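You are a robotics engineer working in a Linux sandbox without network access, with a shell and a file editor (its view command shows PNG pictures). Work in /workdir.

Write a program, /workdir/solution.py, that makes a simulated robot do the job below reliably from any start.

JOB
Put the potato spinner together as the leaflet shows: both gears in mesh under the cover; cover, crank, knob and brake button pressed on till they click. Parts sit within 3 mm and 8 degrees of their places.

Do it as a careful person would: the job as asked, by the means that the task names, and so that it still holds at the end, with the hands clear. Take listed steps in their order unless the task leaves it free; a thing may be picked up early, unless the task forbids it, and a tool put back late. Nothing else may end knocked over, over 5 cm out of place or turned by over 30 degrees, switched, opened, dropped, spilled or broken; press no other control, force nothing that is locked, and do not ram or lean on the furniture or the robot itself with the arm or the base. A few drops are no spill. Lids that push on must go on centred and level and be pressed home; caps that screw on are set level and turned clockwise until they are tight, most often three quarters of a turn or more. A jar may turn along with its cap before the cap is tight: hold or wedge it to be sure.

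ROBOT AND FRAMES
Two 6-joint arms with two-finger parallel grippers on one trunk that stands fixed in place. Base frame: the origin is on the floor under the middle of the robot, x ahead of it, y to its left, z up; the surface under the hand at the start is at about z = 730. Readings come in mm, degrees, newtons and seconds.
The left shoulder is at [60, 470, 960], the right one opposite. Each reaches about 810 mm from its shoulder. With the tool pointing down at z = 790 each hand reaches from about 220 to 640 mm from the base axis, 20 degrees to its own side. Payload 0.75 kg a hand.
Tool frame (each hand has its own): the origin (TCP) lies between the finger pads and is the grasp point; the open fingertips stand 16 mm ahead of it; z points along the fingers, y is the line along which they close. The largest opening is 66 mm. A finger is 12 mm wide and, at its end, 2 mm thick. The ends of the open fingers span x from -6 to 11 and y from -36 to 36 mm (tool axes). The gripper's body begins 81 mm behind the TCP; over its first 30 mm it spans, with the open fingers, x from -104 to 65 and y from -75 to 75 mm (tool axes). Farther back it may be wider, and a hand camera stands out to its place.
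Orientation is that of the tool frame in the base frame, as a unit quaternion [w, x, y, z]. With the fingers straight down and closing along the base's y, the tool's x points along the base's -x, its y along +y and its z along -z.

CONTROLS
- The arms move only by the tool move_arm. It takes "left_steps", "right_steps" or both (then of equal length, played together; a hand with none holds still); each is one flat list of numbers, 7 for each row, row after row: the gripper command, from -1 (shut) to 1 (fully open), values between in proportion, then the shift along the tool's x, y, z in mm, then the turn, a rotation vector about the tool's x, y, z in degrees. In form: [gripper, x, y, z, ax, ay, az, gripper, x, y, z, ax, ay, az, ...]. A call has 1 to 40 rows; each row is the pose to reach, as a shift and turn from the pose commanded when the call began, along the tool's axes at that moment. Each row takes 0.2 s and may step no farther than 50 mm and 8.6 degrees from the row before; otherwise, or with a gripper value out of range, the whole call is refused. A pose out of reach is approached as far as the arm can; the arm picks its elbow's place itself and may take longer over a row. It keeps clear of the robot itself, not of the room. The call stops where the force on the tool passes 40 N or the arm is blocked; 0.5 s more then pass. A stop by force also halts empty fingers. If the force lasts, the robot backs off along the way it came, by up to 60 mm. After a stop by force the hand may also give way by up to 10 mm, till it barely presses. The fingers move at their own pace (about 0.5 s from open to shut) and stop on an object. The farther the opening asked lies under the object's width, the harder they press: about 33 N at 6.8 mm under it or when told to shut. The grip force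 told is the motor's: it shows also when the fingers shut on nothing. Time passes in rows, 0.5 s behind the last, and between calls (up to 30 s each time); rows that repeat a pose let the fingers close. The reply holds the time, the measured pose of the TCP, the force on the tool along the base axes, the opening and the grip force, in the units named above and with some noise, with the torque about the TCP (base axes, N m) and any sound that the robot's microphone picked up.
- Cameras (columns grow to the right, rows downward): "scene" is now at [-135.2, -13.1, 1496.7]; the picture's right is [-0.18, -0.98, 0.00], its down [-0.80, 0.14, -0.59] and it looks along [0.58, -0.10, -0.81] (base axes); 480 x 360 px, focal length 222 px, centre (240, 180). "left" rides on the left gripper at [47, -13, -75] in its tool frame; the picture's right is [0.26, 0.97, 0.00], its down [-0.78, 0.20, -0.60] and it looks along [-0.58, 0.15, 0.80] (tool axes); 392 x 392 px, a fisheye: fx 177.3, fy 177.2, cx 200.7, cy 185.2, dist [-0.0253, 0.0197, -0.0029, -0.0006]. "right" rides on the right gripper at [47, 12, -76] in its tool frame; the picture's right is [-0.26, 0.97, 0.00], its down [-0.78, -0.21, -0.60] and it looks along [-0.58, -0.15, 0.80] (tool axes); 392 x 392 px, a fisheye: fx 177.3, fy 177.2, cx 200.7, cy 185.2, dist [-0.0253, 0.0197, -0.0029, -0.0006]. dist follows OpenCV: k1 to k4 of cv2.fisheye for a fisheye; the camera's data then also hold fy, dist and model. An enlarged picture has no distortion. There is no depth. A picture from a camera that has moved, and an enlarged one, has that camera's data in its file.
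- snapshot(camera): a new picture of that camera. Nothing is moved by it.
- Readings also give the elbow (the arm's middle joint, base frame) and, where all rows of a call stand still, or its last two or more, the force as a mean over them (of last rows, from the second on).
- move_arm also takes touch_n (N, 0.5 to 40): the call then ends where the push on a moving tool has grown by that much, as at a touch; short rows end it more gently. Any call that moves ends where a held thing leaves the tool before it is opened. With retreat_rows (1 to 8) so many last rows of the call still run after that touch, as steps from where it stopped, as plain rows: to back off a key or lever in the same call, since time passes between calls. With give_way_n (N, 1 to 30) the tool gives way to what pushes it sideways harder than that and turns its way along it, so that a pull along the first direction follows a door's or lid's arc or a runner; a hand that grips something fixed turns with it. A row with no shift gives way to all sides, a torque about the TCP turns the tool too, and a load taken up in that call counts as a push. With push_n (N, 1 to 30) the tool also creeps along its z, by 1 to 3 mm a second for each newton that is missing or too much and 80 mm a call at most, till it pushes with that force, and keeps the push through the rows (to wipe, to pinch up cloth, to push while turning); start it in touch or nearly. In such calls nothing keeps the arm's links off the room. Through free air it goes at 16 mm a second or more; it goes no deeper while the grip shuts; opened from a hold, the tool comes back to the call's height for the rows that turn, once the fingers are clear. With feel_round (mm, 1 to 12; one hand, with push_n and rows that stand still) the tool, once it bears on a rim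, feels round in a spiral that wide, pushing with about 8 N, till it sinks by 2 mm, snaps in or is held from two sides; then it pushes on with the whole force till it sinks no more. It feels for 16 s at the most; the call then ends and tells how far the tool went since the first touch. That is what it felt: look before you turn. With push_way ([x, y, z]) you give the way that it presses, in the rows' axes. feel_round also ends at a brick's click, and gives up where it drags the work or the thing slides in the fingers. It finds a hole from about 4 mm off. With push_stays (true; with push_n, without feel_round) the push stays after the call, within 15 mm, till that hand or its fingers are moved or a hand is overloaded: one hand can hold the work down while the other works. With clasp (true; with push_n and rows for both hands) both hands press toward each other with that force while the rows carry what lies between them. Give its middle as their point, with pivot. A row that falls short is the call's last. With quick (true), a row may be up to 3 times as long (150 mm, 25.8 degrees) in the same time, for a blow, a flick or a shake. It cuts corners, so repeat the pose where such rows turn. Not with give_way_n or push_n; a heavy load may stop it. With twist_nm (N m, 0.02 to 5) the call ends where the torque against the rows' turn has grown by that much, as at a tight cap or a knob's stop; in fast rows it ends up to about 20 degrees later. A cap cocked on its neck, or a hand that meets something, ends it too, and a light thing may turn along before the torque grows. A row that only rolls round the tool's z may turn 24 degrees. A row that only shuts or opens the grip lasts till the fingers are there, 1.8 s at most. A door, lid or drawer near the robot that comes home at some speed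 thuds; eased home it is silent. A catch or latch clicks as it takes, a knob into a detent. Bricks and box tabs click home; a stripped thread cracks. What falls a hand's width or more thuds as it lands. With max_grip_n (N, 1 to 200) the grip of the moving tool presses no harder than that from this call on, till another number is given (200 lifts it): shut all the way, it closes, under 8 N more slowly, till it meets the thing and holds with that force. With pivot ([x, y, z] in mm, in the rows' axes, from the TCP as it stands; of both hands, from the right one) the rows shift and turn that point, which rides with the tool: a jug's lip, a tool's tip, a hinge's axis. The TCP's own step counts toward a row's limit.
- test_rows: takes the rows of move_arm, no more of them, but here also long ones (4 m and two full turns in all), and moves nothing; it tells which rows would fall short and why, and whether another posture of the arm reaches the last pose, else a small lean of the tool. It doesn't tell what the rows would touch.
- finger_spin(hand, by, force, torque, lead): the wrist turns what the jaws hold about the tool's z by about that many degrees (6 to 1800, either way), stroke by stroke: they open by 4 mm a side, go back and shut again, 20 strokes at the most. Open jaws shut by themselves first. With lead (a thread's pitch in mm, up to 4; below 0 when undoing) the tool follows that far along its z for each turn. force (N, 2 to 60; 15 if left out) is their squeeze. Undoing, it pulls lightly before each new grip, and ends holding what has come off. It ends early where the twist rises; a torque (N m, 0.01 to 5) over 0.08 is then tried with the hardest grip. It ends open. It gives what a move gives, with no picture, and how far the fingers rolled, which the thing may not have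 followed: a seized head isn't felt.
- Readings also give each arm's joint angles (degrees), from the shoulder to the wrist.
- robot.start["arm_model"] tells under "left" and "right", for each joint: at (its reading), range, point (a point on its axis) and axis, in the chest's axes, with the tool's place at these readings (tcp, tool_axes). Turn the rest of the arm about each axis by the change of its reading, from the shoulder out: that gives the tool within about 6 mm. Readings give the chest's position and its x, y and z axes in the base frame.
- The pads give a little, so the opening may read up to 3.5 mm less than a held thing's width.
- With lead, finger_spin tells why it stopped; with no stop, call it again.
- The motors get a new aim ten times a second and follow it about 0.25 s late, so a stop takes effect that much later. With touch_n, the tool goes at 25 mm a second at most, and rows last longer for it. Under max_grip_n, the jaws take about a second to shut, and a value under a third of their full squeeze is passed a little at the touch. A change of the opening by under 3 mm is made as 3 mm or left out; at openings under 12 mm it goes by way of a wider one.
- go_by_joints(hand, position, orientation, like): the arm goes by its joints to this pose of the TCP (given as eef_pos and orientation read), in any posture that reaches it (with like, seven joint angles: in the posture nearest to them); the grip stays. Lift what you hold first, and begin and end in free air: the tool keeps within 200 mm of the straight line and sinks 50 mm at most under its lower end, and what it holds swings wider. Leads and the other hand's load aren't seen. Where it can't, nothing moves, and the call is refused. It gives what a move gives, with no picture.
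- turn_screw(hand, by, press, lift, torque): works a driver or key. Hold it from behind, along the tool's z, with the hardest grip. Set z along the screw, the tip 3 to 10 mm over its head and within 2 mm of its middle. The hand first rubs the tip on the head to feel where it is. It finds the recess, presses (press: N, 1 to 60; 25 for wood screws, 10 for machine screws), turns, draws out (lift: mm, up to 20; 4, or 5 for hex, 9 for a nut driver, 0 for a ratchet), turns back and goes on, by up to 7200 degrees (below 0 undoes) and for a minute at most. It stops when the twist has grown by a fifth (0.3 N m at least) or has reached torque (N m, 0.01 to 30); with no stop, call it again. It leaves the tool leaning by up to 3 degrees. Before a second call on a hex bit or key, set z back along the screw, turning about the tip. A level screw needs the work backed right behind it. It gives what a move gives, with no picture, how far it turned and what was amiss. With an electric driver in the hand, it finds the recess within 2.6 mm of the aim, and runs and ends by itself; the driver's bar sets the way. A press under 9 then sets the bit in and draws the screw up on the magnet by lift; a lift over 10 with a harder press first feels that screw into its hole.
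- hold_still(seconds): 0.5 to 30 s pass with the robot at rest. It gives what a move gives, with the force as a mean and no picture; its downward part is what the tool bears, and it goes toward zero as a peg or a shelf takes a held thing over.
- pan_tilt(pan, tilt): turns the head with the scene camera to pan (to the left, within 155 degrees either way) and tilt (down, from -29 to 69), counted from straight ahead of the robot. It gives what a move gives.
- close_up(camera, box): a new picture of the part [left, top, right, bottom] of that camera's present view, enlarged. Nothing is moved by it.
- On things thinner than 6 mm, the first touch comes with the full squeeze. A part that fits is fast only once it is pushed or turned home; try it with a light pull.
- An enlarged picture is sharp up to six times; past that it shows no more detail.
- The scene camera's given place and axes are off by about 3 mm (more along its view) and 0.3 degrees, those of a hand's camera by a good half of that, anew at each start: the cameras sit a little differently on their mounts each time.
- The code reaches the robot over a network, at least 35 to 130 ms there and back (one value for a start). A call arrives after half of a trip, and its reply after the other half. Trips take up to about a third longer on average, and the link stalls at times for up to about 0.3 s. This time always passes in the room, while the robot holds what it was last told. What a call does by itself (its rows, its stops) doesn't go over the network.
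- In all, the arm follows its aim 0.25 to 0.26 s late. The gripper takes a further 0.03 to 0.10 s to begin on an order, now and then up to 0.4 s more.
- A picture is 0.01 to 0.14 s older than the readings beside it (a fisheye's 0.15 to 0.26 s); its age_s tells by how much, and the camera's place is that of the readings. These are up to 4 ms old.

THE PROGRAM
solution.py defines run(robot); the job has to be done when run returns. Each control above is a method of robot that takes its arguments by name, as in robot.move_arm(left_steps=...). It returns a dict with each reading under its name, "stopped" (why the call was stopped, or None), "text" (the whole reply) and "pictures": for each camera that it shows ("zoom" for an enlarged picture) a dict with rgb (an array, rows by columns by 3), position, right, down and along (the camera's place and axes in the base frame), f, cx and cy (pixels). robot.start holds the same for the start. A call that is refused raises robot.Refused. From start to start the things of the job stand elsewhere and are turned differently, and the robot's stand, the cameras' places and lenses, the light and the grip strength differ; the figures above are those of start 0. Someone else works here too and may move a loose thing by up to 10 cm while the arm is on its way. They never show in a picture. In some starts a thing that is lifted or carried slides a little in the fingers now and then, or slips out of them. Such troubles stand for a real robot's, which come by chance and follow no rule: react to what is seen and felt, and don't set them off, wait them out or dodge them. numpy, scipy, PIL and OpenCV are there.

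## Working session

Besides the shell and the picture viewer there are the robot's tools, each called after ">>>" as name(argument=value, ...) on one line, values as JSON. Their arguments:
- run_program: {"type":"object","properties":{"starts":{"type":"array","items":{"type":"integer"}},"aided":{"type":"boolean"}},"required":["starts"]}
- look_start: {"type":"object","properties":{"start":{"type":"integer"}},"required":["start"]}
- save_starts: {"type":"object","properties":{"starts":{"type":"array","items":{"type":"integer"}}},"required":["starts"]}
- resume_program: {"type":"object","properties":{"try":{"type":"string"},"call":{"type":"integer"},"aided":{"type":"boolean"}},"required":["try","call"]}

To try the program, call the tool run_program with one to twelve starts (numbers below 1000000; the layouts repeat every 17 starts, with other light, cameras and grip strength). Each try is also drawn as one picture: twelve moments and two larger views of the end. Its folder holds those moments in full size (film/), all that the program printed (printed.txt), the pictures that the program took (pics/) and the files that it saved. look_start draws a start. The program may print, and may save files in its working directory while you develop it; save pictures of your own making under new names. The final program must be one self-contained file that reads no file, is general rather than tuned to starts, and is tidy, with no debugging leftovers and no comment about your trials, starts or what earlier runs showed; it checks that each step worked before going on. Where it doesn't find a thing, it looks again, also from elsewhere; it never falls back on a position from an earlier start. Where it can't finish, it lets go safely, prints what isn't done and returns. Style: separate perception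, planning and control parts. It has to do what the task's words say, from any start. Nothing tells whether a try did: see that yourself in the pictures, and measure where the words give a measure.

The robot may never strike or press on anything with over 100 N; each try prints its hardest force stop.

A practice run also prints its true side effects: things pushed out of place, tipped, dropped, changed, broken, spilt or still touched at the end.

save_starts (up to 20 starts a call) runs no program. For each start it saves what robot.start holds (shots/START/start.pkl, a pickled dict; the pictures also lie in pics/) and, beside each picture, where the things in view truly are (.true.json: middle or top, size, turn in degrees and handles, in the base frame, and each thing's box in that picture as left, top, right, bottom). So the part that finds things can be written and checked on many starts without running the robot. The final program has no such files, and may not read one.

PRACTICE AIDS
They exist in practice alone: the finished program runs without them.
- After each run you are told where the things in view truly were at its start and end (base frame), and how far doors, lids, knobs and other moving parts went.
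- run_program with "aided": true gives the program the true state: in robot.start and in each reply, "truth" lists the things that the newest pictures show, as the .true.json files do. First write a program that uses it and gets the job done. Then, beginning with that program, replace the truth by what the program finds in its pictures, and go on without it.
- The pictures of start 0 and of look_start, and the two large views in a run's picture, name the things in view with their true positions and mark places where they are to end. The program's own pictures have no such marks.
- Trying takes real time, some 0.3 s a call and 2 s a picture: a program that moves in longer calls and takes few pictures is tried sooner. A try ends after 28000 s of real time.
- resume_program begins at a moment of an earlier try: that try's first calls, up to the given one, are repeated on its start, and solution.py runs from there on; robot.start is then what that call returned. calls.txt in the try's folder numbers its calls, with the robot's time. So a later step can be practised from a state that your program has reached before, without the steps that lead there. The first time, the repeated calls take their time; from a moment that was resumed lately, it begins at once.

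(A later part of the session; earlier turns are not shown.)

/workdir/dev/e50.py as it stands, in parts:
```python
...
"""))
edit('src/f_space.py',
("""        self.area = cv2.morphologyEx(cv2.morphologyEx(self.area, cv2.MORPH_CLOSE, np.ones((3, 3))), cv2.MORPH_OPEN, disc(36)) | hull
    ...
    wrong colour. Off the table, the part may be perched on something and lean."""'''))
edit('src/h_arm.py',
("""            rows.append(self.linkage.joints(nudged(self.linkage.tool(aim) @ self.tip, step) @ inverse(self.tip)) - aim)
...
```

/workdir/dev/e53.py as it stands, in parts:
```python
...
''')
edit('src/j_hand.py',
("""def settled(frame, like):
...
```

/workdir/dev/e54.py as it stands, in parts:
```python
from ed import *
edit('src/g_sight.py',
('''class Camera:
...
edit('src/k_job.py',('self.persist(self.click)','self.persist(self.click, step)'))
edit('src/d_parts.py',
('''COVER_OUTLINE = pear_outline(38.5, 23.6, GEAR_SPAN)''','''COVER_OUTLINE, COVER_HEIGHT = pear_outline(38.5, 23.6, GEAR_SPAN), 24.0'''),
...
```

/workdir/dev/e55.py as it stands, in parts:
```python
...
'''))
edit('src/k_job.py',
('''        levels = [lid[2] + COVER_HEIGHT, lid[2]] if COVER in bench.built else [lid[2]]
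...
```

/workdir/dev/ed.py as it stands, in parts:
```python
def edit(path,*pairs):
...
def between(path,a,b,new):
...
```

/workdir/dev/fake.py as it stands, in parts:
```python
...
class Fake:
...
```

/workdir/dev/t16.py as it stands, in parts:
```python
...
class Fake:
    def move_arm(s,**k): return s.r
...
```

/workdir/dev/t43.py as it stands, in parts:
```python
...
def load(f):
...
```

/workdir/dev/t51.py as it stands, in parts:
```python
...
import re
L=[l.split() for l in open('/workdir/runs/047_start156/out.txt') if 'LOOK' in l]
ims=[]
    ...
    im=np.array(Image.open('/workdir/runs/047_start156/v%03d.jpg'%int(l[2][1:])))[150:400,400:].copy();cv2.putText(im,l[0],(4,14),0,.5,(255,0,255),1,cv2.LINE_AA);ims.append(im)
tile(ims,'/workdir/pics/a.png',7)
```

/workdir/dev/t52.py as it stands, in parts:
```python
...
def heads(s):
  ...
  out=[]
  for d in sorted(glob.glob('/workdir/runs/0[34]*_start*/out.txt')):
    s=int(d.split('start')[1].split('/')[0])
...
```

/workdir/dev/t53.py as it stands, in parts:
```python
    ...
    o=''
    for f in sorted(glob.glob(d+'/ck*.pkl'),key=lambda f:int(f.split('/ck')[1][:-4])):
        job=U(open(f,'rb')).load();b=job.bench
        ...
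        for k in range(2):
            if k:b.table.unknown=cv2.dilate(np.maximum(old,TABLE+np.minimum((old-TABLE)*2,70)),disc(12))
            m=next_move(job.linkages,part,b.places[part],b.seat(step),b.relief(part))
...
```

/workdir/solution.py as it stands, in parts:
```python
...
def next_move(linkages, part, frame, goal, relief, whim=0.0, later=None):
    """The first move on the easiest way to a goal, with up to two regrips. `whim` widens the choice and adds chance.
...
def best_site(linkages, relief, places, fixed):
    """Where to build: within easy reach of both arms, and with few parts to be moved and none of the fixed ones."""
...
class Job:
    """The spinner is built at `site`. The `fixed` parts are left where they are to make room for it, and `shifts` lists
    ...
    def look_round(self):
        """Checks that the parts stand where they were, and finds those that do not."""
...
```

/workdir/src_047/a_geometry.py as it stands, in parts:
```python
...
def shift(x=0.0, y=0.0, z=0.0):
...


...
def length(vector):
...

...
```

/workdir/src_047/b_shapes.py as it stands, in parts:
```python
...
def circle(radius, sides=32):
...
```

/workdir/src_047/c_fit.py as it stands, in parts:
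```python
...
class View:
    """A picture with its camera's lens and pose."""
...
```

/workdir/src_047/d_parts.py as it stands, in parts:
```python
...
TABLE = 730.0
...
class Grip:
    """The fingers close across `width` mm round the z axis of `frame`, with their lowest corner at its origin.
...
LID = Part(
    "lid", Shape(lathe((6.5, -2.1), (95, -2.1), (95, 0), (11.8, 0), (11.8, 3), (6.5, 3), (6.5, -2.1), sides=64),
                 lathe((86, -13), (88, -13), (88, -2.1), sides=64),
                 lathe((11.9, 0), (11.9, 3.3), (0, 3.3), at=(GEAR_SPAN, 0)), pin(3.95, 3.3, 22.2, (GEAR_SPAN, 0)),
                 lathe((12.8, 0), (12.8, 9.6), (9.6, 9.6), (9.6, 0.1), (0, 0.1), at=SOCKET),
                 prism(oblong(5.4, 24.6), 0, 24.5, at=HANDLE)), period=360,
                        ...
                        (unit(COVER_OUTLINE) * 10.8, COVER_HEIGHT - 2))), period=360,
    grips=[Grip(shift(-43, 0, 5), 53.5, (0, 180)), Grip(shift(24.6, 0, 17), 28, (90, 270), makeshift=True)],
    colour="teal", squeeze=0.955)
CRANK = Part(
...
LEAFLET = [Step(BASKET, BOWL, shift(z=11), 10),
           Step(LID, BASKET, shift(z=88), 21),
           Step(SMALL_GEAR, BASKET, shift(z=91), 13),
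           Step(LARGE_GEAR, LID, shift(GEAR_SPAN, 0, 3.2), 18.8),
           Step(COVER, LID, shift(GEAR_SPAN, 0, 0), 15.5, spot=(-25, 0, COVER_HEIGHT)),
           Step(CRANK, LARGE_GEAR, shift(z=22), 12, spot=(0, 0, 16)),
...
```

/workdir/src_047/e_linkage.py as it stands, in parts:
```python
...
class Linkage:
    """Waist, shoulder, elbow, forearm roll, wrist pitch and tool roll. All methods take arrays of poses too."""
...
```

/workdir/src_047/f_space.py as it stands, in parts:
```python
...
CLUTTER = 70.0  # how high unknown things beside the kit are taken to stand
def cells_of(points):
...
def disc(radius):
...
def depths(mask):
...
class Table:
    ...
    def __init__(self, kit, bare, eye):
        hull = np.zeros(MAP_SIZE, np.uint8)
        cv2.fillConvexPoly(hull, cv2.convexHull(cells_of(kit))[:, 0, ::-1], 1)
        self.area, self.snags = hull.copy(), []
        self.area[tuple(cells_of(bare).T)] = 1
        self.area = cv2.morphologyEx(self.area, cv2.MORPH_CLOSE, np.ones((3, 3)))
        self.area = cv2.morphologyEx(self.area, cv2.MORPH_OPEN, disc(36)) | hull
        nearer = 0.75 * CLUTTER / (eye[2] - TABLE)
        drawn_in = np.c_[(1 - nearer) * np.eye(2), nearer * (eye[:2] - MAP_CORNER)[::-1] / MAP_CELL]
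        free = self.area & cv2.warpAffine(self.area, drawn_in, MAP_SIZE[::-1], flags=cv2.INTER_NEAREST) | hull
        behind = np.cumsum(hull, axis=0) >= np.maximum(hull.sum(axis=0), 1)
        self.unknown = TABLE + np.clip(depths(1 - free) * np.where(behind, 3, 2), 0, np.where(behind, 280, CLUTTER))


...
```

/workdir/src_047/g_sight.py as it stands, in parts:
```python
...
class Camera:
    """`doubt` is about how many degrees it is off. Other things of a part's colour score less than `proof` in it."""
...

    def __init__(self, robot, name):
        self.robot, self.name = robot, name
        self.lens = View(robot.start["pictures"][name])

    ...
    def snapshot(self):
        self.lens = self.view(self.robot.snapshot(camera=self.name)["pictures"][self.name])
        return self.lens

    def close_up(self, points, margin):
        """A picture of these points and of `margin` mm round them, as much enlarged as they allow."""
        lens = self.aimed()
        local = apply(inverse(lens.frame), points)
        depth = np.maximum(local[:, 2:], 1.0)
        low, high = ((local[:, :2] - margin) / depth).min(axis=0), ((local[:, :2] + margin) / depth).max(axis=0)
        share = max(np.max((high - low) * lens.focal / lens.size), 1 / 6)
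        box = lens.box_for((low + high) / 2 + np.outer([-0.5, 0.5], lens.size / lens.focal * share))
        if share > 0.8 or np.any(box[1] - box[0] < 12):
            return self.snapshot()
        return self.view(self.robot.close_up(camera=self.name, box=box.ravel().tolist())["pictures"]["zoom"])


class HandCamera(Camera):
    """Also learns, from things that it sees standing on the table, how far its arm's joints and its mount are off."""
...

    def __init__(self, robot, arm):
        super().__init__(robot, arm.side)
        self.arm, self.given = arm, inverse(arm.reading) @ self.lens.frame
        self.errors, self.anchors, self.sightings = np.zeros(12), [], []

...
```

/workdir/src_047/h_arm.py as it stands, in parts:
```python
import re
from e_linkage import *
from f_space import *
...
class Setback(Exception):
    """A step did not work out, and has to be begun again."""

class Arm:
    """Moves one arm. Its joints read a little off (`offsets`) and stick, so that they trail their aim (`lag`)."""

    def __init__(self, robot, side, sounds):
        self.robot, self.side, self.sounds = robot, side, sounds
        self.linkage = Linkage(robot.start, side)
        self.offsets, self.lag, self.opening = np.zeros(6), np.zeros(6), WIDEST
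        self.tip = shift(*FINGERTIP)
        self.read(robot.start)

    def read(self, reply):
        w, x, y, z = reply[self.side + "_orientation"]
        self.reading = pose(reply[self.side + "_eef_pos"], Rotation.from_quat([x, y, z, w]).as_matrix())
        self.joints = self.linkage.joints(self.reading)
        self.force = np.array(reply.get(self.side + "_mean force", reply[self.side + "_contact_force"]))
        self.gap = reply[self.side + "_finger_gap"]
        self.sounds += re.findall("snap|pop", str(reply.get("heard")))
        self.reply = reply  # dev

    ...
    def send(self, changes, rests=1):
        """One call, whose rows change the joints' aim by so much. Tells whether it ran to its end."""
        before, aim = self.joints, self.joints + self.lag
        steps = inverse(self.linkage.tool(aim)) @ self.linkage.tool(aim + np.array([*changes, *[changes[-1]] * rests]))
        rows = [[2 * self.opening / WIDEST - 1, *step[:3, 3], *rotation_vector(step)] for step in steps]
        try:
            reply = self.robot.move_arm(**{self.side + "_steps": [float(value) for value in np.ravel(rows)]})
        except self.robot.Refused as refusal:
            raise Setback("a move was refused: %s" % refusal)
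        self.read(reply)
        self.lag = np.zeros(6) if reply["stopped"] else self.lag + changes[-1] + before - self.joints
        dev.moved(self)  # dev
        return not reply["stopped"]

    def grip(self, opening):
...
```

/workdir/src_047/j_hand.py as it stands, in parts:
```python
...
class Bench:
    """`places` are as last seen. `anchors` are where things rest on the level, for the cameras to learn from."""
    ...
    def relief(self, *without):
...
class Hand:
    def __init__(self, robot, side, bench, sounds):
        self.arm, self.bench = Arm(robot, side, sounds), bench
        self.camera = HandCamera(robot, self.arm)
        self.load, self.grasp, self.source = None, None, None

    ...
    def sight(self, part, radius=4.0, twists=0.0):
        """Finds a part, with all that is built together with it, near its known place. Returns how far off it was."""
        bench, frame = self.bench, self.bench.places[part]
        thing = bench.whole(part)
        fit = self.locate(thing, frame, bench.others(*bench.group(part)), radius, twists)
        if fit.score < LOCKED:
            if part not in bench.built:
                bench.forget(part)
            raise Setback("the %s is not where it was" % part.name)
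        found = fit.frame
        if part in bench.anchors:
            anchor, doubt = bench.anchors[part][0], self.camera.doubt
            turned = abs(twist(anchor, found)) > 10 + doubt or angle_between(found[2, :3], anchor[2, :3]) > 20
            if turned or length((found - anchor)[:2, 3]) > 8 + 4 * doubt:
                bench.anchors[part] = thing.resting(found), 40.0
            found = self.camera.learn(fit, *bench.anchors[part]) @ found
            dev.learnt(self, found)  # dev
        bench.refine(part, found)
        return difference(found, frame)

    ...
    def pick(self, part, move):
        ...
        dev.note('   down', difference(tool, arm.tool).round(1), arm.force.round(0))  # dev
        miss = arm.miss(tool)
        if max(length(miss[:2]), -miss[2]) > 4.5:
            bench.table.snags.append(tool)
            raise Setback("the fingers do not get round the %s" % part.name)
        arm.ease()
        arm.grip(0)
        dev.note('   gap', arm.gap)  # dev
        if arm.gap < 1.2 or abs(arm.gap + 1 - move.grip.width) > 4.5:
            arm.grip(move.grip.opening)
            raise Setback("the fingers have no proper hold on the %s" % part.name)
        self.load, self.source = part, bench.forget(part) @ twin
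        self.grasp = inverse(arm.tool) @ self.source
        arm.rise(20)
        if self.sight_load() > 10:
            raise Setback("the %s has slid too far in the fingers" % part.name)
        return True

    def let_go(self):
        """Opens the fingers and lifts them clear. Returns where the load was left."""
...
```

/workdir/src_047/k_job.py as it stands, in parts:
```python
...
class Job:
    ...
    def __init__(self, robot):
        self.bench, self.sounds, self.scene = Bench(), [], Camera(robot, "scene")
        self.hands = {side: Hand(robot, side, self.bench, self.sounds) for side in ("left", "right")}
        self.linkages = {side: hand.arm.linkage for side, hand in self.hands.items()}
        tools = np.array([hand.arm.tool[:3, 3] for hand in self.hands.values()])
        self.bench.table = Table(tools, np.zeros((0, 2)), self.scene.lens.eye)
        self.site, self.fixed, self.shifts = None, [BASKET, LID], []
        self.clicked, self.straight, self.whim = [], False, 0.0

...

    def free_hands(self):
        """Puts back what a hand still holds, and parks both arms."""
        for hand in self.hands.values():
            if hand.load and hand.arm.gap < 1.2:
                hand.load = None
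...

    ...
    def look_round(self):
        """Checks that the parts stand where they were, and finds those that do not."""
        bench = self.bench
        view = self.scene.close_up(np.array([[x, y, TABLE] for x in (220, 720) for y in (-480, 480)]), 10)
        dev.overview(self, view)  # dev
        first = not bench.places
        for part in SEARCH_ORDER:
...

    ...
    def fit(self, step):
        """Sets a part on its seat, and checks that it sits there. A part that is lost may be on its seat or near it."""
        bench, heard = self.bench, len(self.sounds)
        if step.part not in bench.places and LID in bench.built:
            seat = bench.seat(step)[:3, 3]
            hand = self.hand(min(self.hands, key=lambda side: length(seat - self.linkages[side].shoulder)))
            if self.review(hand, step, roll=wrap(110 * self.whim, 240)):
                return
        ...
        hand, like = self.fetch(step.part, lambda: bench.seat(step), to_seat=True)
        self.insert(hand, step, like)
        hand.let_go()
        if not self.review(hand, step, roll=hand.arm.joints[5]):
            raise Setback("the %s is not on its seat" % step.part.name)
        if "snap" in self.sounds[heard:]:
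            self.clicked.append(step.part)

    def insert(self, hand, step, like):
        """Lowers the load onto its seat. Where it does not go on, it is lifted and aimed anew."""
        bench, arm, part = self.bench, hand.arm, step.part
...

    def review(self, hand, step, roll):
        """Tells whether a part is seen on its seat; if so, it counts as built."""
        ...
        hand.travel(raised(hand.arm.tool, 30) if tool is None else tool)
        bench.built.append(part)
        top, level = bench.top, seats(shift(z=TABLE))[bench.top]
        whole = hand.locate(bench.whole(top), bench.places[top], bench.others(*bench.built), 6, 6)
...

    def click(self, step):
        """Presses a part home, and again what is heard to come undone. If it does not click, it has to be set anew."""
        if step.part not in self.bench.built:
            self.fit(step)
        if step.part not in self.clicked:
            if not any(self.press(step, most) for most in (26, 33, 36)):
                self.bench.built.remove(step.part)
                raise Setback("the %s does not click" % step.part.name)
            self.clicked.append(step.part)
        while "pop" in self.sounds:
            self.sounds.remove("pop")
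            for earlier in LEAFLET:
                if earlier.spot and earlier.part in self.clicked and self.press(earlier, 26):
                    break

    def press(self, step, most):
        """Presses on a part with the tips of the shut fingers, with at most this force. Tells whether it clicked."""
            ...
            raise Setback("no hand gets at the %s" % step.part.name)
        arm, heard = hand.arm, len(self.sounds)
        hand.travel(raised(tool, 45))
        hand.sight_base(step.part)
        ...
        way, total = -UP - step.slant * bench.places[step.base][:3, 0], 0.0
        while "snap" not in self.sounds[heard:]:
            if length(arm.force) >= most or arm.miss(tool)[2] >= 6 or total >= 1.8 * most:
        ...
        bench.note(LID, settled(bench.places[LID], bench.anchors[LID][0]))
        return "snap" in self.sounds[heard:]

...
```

```bash
cd /workdir/dev; cat > e56.py <<'EOF'
from ed import *
edit('src/h_arm.py',
('''class Arm:
    """Moves one arm. Its joints read a little off (`offsets`) and stick, so that they trail their aim (`lag`)."""

    def __init__(self, robot, side, sounds):
        self.robot, self.side, self.sounds = robot, side, sounds
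        self.linkage = Linkage(robot.start, side)
''','''class Link:
    """Passes calls on to the robot, and counts the snaps of fits that go home and the pops of those that part."""

    def __init__(self, robot):
        self.robot, self.start, self.snaps, self.pops = robot, robot.start, 0, 0

    def call(self, control, **arguments):
        try:
            reply = getattr(self.robot, control)(**arguments)
        except self.robot.Refused as refusal:
            raise Setback("%s was refused: %s" % (control, refusal))
        heard = str(reply.get("heard"))
        self.snaps += heard.count("snap")
        self.pops += heard.count("pop")
        return reply


class Arm:
    """Moves one arm. Its joints read a little off (`offsets`) and stick, so that they trail their aim (`lag`)."""

    def __init__(self, link, side):
        self.link, self.side = link, side
        self.linkage = Linkage(link.start, side)
'''),
('self.read(robot.start)','self.read(link.start)'),
('''        self.sounds += re.findall("snap|pop", str(reply.get("heard")))\n''',''),
('''        try:
            reply = self.robot.move_arm(**{self.side + "_steps": [float(value) for value in np.ravel(rows)]})
        except self.robot.Refused as refusal:
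            raise Setback("a move was refused: %s" % refusal)
        self.read(reply)
''','''        reply = self.link.call("move_arm", **{self.side + "_steps": [float(value) for value in np.ravel(rows)]})
        self.read(reply)
'''),
('import re\n',''))
edit('src/g_sight.py',
('''    def __init__(self, robot, name):
        self.robot, self.name = robot, name
        self.lens = View(robot.start["pictures"][name])''','''    def __init__(self, link, name):
        self.link, self.name = link, name
        self.lens = View(link.start["pictures"][name])'''),
('self.robot.snapshot(camera=self.name)','self.link.call("snapshot", camera=self.name)'),
('self.robot.close_up(camera=self.name, box','self.link.call("close_up", camera=self.name, box'),
('''    def __init__(self, robot, arm):
        super().__init__(robot, arm.side)''','''    def __init__(self, arm):
        super().__init__(arm.link, arm.side)'''))
edit('src/j_hand.py',
('''    def __init__(self, robot, side, bench, sounds):
        self.arm, self.bench = Arm(robot, side, sounds), bench
        self.camera = HandCamera(robot, self.arm)''','''    def __init__(self, link, side, bench):
        self.arm, self.bench = Arm(link, side), bench
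        self.camera = HandCamera(self.arm)'''),
('''        if arm.gap < 1.2 or abs(arm.gap + 1 - move.grip.width) > 4.5:
            arm.grip(move.grip.opening)
''','''        if not max(1.2, move.grip.width - 5.5) < arm.gap < move.grip.width + 6:
            arm.grip(move.grip.opening)
            bench.table.snags.append(tool)
'''))
edit('src/d_parts.py',
('''    grips=[Grip(shift(-43, 0, 5), 53.5, (0, 180)), Grip(shift(24.6, 0, 17), 28, (90, 270), makeshift=True)],
''','''    grips=[Grip(shift(-43, 0, 5), 53.5, (0, 180), range(-30, 31, 10)),
           Grip(shift(24.6, 0, 17), 28, (90, 270), makeshift=True)],
'''))
edit('src/k_job.py',
('''        self.bench, self.sounds, self.scene = Bench(), [], Camera(robot, "scene")
        self.hands = {side: Hand(robot, side, self.bench, self.sounds) for side in ("left", "right")}
''','''        self.link, self.bench = Link(robot), Bench()
        self.scene = Camera(self.link, "scene")
        self.hands = {side: Hand(self.link, side, self.bench) for side in ("left", "right")}
'''),
('''        bench, heard = self.bench, len(self.sounds)
        if step.part not in bench.places and LID in bench.built:
            seat = bench.seat(step)[:3, 3]
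            hand = self.hand(min(self.hands, key=lambda side: length(seat - self.linkages[side].shoulder)))
            if self.review''','''        bench = self.bench
        if step.part not in bench.places and LID in bench.built:
            hand = self.hand_near(bench.seat(step)[:3, 3])
            if self.review'''),
('''        self.insert(hand, step, like)
        hand.let_go()
''','''        self.link.snaps = 0
        self.insert(hand, step, like)
        hand.let_go()
'''),
('''        if "snap" in self.sounds[heard:]:
            self.clicked.append(step.part)

    def insert''','''
    def insert'''),
('''    def free_hands(self):''','''    def hand_near(self, point):
        return self.hand(min(self.hands, key=lambda side: length(point - self.linkages[side].shoulder)))

    def free_hands(self):'''),
('''        arm, heard = hand.arm, len(self.sounds)
''','''        arm, snaps = hand.arm, self.link.snaps
'''),
('''        while "snap" not in self.sounds[heard:]:''','''        while self.link.snaps == snaps:'''),
('''        return "snap" in self.sounds[heard:]''','''        return self.link.snaps > snaps'''))
between('src/k_job.py','    def click(self, step):','    def press(','''    def click(self, step):
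        """Presses a part home, and again what is heard to come undone. A part that stays silent is looked at anew."""
        bench, link, part = self.bench, self.link, step.part
        if part not in bench.built:
            self.fit(step)
        if link.snaps or any(self.press(step, most) for most in (26, 33, 36)):
            self.clicked.add(part)
        else:
            hand = self.hand_near(bench.places[part][:3, 3])
            if not self.review(hand, step, roll=0.0):
                raise Setback("the %s has come off its seat" % part.name)
        while link.pops:
            link.pops -= 1
            any(self.press(earlier, 26) for earlier in LEAFLET if earlier.part in self.clicked)

''')
edit('src/k_job.py',
('self.clicked, self.straight, self.whim = [], False, 0.0','self.clicked, self.straight, self.whim = set(), False, 0.0'),
('''        bench.built.append(part)
        top, level''','''        if part not in bench.built:
            bench.built.append(part)
        top, level'''))
EOF
python e56.py; cd ..; grep -n "sounds\|self.robot\|re\.\(find\|match\)" src/*.py; cat dev/build.py; cat dev/rec.py
```

```text
src/h_arm.py:23:        self.robot, self.start, self.snaps, self.pops = robot, robot.start, 0, 0
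src/h_arm.py:27:            reply = getattr(self.robot, control)(**arguments)
src/h_arm.py:28:        except self.robot.Refused as refusal:
"build.py [dev]: concatenates src into solution.py; with 'dev' the logging lines stay in"
import re,sys
ORDER='a_geometry d0_rig b_shapes d_parts c_fit g_sight g_survey e_linkage f_space i_plan h_arm j_hand k_job'.split()
import os
dev='dev' in sys.argv;body=[];imports=set()
for n in ORDER:
    if not os.path.exists('/workdir/src/%s.py'%n):continue
    lines=[]
    for l in open('/workdir/src/%s.py'%n).read().split('\n'):
        if re.match(r'from [a-z]0?_\w+ import \*',l) or l.startswith('import hooks'):continue
        if re.match(r'(import|from) ',l):imports.add(l);continue
        if l.endswith('# dev') and not dev:continue
        lines.append(l)
    body.append('\n'.join(lines).strip('\n'))
std=sorted(i for i in imports if i.split()[1] in('re','copy','itertools','contextlib'));rest=sorted(imports-set(std),key=lambda l:(l.startswith('from'),l))
head=open('/workdir/src/header.txt').read()+'\n'+'\n'.join(std)+'\n\n'+'\n'.join(rest)+'\n\n'
text=head+'\n\n\n'.join(body)+'\n'
if dev:
    text='import os;os.environ["OMP_NUM_THREADS"]=os.environ["OPENBLAS_NUM_THREADS"]="1"\n'+text+'''
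import sys,types;sys.path.insert(0,'/workdir/dev');cv2.setNumThreads(1)
_m=types.ModuleType('whole');_m.__dict__.update(globals())
for _n in %r+['whole']:sys.modules[_n]=_m
for _v in list(globals().values()):
    if isinstance(_v,type) and _v.__module__==__name__:_v.__module__='whole'
import hooks as dev,rec,traceback
_run=run
def run(robot):
    dev.R=rec.Rec(robot)
    try:%s
    except Exception:rec.P(traceback.format_exc());raise
    finally:dev.close()
'''%(ORDER,'exec(open(%r).read(),globals())'%os.path.abspath(sys.argv[2]) if len(sys.argv)>2 else '_run(dev.R)')
open('/workdir/solution.py','w').write(text)
import pickle,sys,builtins,numpy as np
sys.path[:0]=['/workdir/src','/workdir/dev']
np.set_printoptions(precision=2,suppress=True,linewidth=190)
class Rec:
    "counts calls and keeps the newest truth"
    def __init__(s,robot):
        s._r=robot;s.start=robot.start;s.Refused=robot.Refused;s.calls=0;s.truth={};s._note(robot.start)
    def _note(s,r):
        for t in r.get('truth') or []: s.truth[t['name']]=t
    def __getattr__(s,n):
        if n.startswith('_'): raise AttributeError(n)
        f=getattr(s._r,n)
        def g(**k):
            s.calls+=1;r=f(**k);s._note(r);return r
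        return g
_out=None
def P(*a):
    global _out
    if _out is None:_out=open('out.txt','w')
    print(*a,file=_out,flush=True)
```

```bash
cd /workdir/dev; cat > e57.py <<'EOF'
from ed import *
edit('src/k_job.py',
('''        self.link.snaps = 0
        self.insert''','''        self.insert'''),
('''        bench = self.bench
        if step.part not in bench.places and LID in bench.built:''','''        bench, self.link.snaps = self.bench, 0
        if step.part not in bench.places and LID in bench.built:'''),
('''        else:
            hand = self.hand_near(bench.places[part][:3, 3])
            if not self.review(hand, step, roll=0.0):
                raise Setback("the %s has come off its seat" % part.name)
''','''        elif not self.review(self.hand_near(bench.places[part][:3, 3]), step, roll=0.0):
            raise Setback("the %s has come off its seat" % part.name)
'''),
('''            any(self.press(earlier, 26) for earlier in LEAFLET if earlier.part in self.clicked)
''','''            for earlier in LEAFLET:
                if earlier.part in self.clicked and self.press(earlier, 26):
                    break
'''))
EOF
python e57.py; cat t52.py; cat > t54.py <<'EOF'
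from t52 import *
from k_job import *
import hooks,pickle,d_parts,sys
class U(pickle.Unpickler):
    def persistent_load(s,k): return None if k=='robot' else {p.name:p for p in d_parts.PARTS}[k]
    def find_class(s,m,n):
        import k_job
        if m=='whole':return getattr(k_job,n)
        return super().find_class(m,n)
import matplotlib;matplotlib.use('Agg');import matplotlib.pyplot as plt
fig,ax=plt.subplots(2,2,figsize=(14,9))
for a,d in zip(ax.ravel(),['047_start156','047_start159','047_start172','047_start165']):
    f=sorted(glob.glob('/workdir/runs/'+d+'/ck*.pkl'),key=lambda f:int(f.split('/ck')[1][:-4]))[0]
    b=U(open(f,'rb')).load().bench
    a.imshow(np.maximum(b.table.unknown,b.relief().bare),extent=[-760,760,920,0],vmax=900);a.set_xlim(600,-600);a.set_ylim(150,800);a.set_title(d)
plt.savefig('/workdir/pics/a.png',dpi=75)
EOF
python t54.py
```

```text
from world import *
from i_plan import *
import glob,re
FL={1:(335,-362),2:(335,-512),3:(335,-412),4:(335,-562),5:(485,-412),6:(385,-412),8:(385,-412),9:(385,-462),10:(435,-412),11:(385,-462),12:(385,-462),15:(385,-462)}
def heads(s):
    x,y=FL[s%17];return np.array([[x+dx+r*np.cos(a),y+70,765+r*np.sin(a)] for dx in (0,110) for r in (15,30) for a in np.arange(0,6.28,.4)])
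def tool(v):
    x,y,z,a,b,yaw=v;a,b=np.radians([a,b]);Z=np.array([a,b,-np.sqrt(max(1e-6,1-a*a-b*b))]);h=np.array([np.cos(np.radians(yaw)),np.sin(np.radians(yaw)),0]);X=unit(h-UP*(h@Z)/Z[2])
    return pose([x,y,z],np.c_[X,np.cross(Z,X),Z])
def dist(T,s):
    p=apply(T,np.r_[GRIPPER,finger_shape(50).skin(8.)]);return np.linalg.norm(p[:,None]-heads(s),axis=2).min()
if __name__=='__main__':
  out=[]
  for d in sorted(glob.glob('/workdir/runs/0[34]*_start*/out.txt')):
    s=int(d.split('start')[1].split('/')[0])
    if s%17 not in FL:continue
    for l in open(d):
        if l.startswith('MOVE') and '>' in l:
            for h in l[l.index('['):].split('>'):
                out.append((round(dist(tool([float(x) for x in re.findall(r'-?\d+\.?\d*',h)]),s)),d[14:-8],l[5:l.index('[')]))
  out.sort();print(len(out));[print(o) for o in out[:16]]Traceback (most recent call last):
  File "/workdir/dev/t54.py", line 10, in <module>
    import matplotlib;matplotlib.use('Agg');import matplotlib.pyplot as plt
    ^^^^^^^^^^^^^^^^^
ModuleNotFoundError: No module named 'matplotlib'
```

```bash
cd /workdir/dev; python - <<'EOF'
s=open('t54.py').read()
s=s[:s.index('import matplotlib')]+'''
ims=[]
for d in ['047_start156','047_start159','047_start172','047_start165']:
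    f=sorted(glob.glob('/workdir/runs/'+d+'/ck*.pkl'),key=lambda f:int(f.split('/ck')[1][:-4]))[0]
    b=U(open(f,'rb')).load().bench
    h=np.maximum(b.table.unknown,b.relief().bare)
    im=cv2.applyColorMap(np.uint8(np.clip((h-730)*2,0,255)),cv2.COLORMAP_VIRIDIS)
    s=int(d.split('start')[1])
    if s%17 in FL:
        for c in cells_of(heads(s)):cv2.circle(im,(int(c[1]),int(c[0])),1,(0,0,255),-1)
    ims.append(im[70:400,80:680][::-1,::-1])
cv2.imwrite('/workdir/pics/a.png',np.vstack([np.hstack(ims[:2]),np.hstack(ims[2:])]))
'''
open('t54.py','w').write(s)
EOF
python t54.py
```

```text
(no output)
```

View /workdir/pics/a.png

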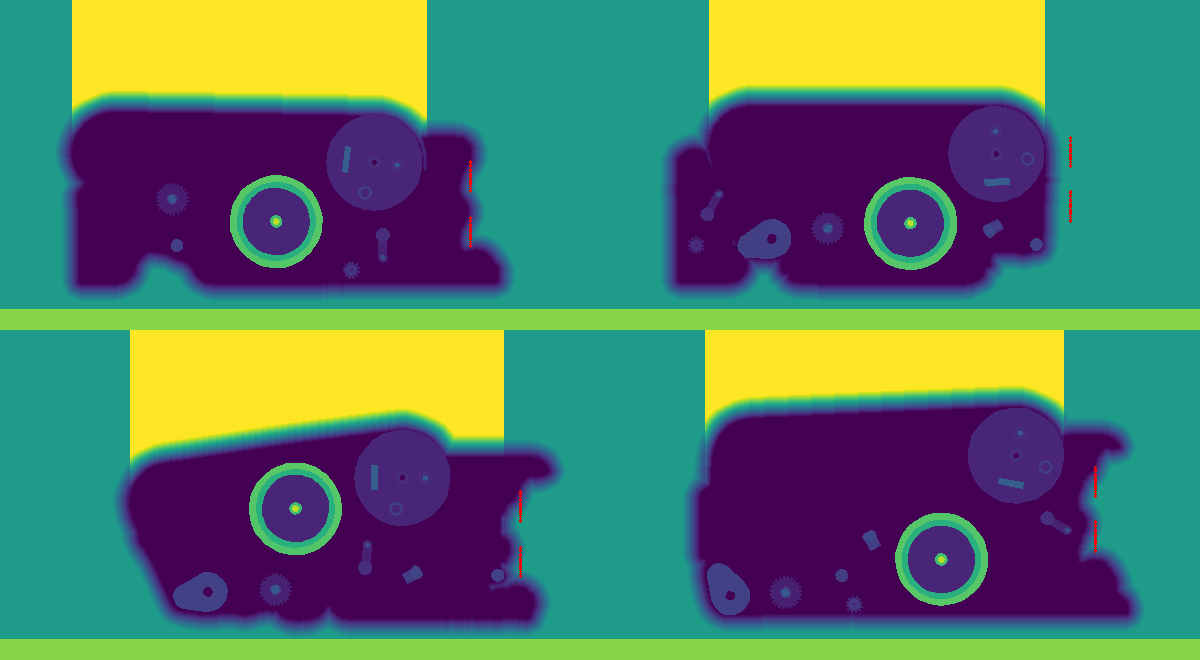

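```bash
cd /workdir/dev; cat > e58.py <<'EOF'
from ed import *
edit('src/f_space.py',
('''        self.unknown = TABLE + np.clip(depths(1 - free) * np.where(behind, 3, 2), 0, np.where(behind, 280, CLUTTER))
''','''        outside = depths(1 - free)
        beside = cv2.dilate(np.minimum(4 * outside, CLUTTER) * ~behind, disc(12))
        self.unknown = TABLE + np.maximum(beside, np.minimum(3 * outside, 280) * behind)
'''))
s=open('t53.py').read()
s=s.replace("if k:b.table.unknown=cv2.dilate(np.maximum(old,TABLE+np.minimum((old-TABLE)*2,70)),disc(12))","""if k:
                beh=np.maximum.accumulate((old>TABLE+71)[::-1],axis=0)[::-1]&(np.arange(460)[:,None]>200)
                beh=beh&(np.cumsum((old<=TABLE)[::-1],axis=0)[::-1]==0)
                b.table.unknown=np.maximum(old,TABLE+cv2.dilate(np.minimum((old-TABLE)*2,70)*~beh,disc(12)))""")
open('t55.py','w').write(s)
EOF
python e58.py; time bash two.sh t55.py
```

```text
037_start120 knob | c5.2 d67 t34 1 | c5.8 d68 t24 1
037_start122 small gear | c4.4 d135 t30 1 | c5.5 d135 t30 1
037_start122 knob | c6.4 d57 t24 1 | c7.5 d42 t6 0
047_start156 small gear | c4.3 d133 t30 1 | c5.2 d133 t30 1
047_start161 knob | c4.7 d9 t34 1 | c6.6 d36 t14 1
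047_start163 knob | c4.8 d9 t34 1 | c6.5 d23 t14 1
047_start171 lid | c2.0 d46 t0 1 | c2.1 d42 t10 1
047_start171 crank | c6.9 d46 t0 0 | c7.4 d37 t10 0
047_start171 knob | c5.1 d68 t34 1 | c6.1 d69 t24 1
037_start121 crank | c3.1 d250 t30 1 | c4.1 d250 t30 1
037_start121 brake button | c2.5 d13 t30 1 | c2.5 d34 t30 1
037_start125 crank | c0.9 d7 t10 1 | c3.8 d7 t10 1
037_start125 knob | c11.1 d38 t16 0 | c12.1 d38 t16 0
047_start159 brake button | c0.3 d41 t10 1 | c2.2 d41 t10 1
047_start164 brake button | c1.5 d19 t20 1 | c3.2 d35 t10 1
real	1m9.714s
user	1m56.205s
sys	0m2.273s
```

```bash
cd /workdir; python dev/build.py; python dev/lint.py | grep -v ^unused; python -c "import solution"; awk 'length>120' solution.py; head -20 solution.py; grep -n "dev\b" solution.py; cp solution.py dev/final_048.py; rm -rf src_048; cp -r src src_048; head -40 dev/fake.py
```

```text
undefined self top
attrs never read []
long [] False 2054
"""Puts the potato spinner together as its leaflet shows.

The head camera finds the parts, and models of their shapes are fitted to close-ups from the hands' cameras.
The bowl is set where both arms reach it; then each part is lowered onto its seat by sight and touch,
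checked, and, where the leaflet says so, pressed till it clicks. At last the crank is turned to point outward.
After any setback the hands are freed, the table is looked over anew and the step is begun again.
"""

import copy

import cv2
import numpy as np
from scipy.optimize import least_squares
from scipy.spatial.transform import Rotation

# ============================================================================
# Geometry. Poses are 4 x 4 matrices; lengths are in mm and angles in degrees.
# ============================================================================

UP = np.array([0.0, 0.0, 1.0])
from ex import *
import pickle,glob
class Fake:
    "scene camera served from a stored 6x mosaic"
    def __init__(s,n):
        s.d=d=pickle.load(open(glob.glob('/workdir/runs/028_start%d/survey.pkl'%n)[0],'rb'));s.start=d['start'];s.snap=d['snap'];s.pictures=0
        s.M=cv2.resize(s.snap['rgb'],None,fx=6,fy=6,interpolation=cv2.INTER_CUBIC)
        for (x,y),z in d['tiles']: s.M[int(y*6):int(y*6)+360,int(x*6):int(x*6)+480]=z['rgb']
        s.truth=places_of(d['truth'])
    def snapshot(s,camera): s.pictures+=1;return {'pictures':{'scene':s.snap}}
    def close_up(s,camera,box):
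        s.pictures+=1;l,t,r,b=box;k=480/(r-l);p=dict(s.snap)
        A=np.array([[6/k,0,6*l+3/k-.5],[0,6/k,6*t+3/k-.5]]);M=cv2.GaussianBlur(s.M,(0,0),.8*np.sqrt((6/k)**2-1)) if k<5.9 else s.M
        p.update(rgb=cv2.warpAffine(M,A,(480,360),flags=cv2.INTER_CUBIC|cv2.WARP_INVERSE_MAP),f=p['f']*k,cx=(p['cx']-l)*k,cy=(p['cy']-t)*k);p.pop('fy',None)
        return {'pictures':{'zoom':p}}
STARTS=[18,20,21,22,24,26,27,28,30,31,34,52]
```

```bash
cd /workdir/dev; cat > t56.py <<'EOF'
from fake import *
import importlib.util
sp=importlib.util.spec_from_file_location('sol','/workdir/solution.py');S=importlib.util.module_from_spec(sp);sp.loader.exec_module(S)
f=Fake(18);f.Refused=KeyError
j=S.Job(f);j.look_round();print([(p.name,F[:3,3].round()) for p,F in j.bench.places.items()],j.bench.table.unknown.dtype,j.bench.table.unknown.max())
r=j.bench.relief();print(S.best_site(j.linkages,r,j.bench.places,j.fixed))
m=S.next_move(j.linkages,S.COVER,j.bench.places[S.COVER],S.shift(450,0,829),j.bench.relief(S.COVER));print(m.side,m.final)
EOF
python t56.py
```

```text
[('lid', array([ 420., -134.,  743.])), ('basket', array([471., 395., 730.])), ('bowl', array([473., 133., 730.])), ('cover', array([251., 425., 730.])), ('large gear', array([273., 269., 730.])), ('knob', array([290.,  74., 741.])), ('brake button', array([240., -71., 730.])), ('crank', array([ 257., -181.,  730.]))] float32 1010.0
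[340.  70. 730.]
left False
```

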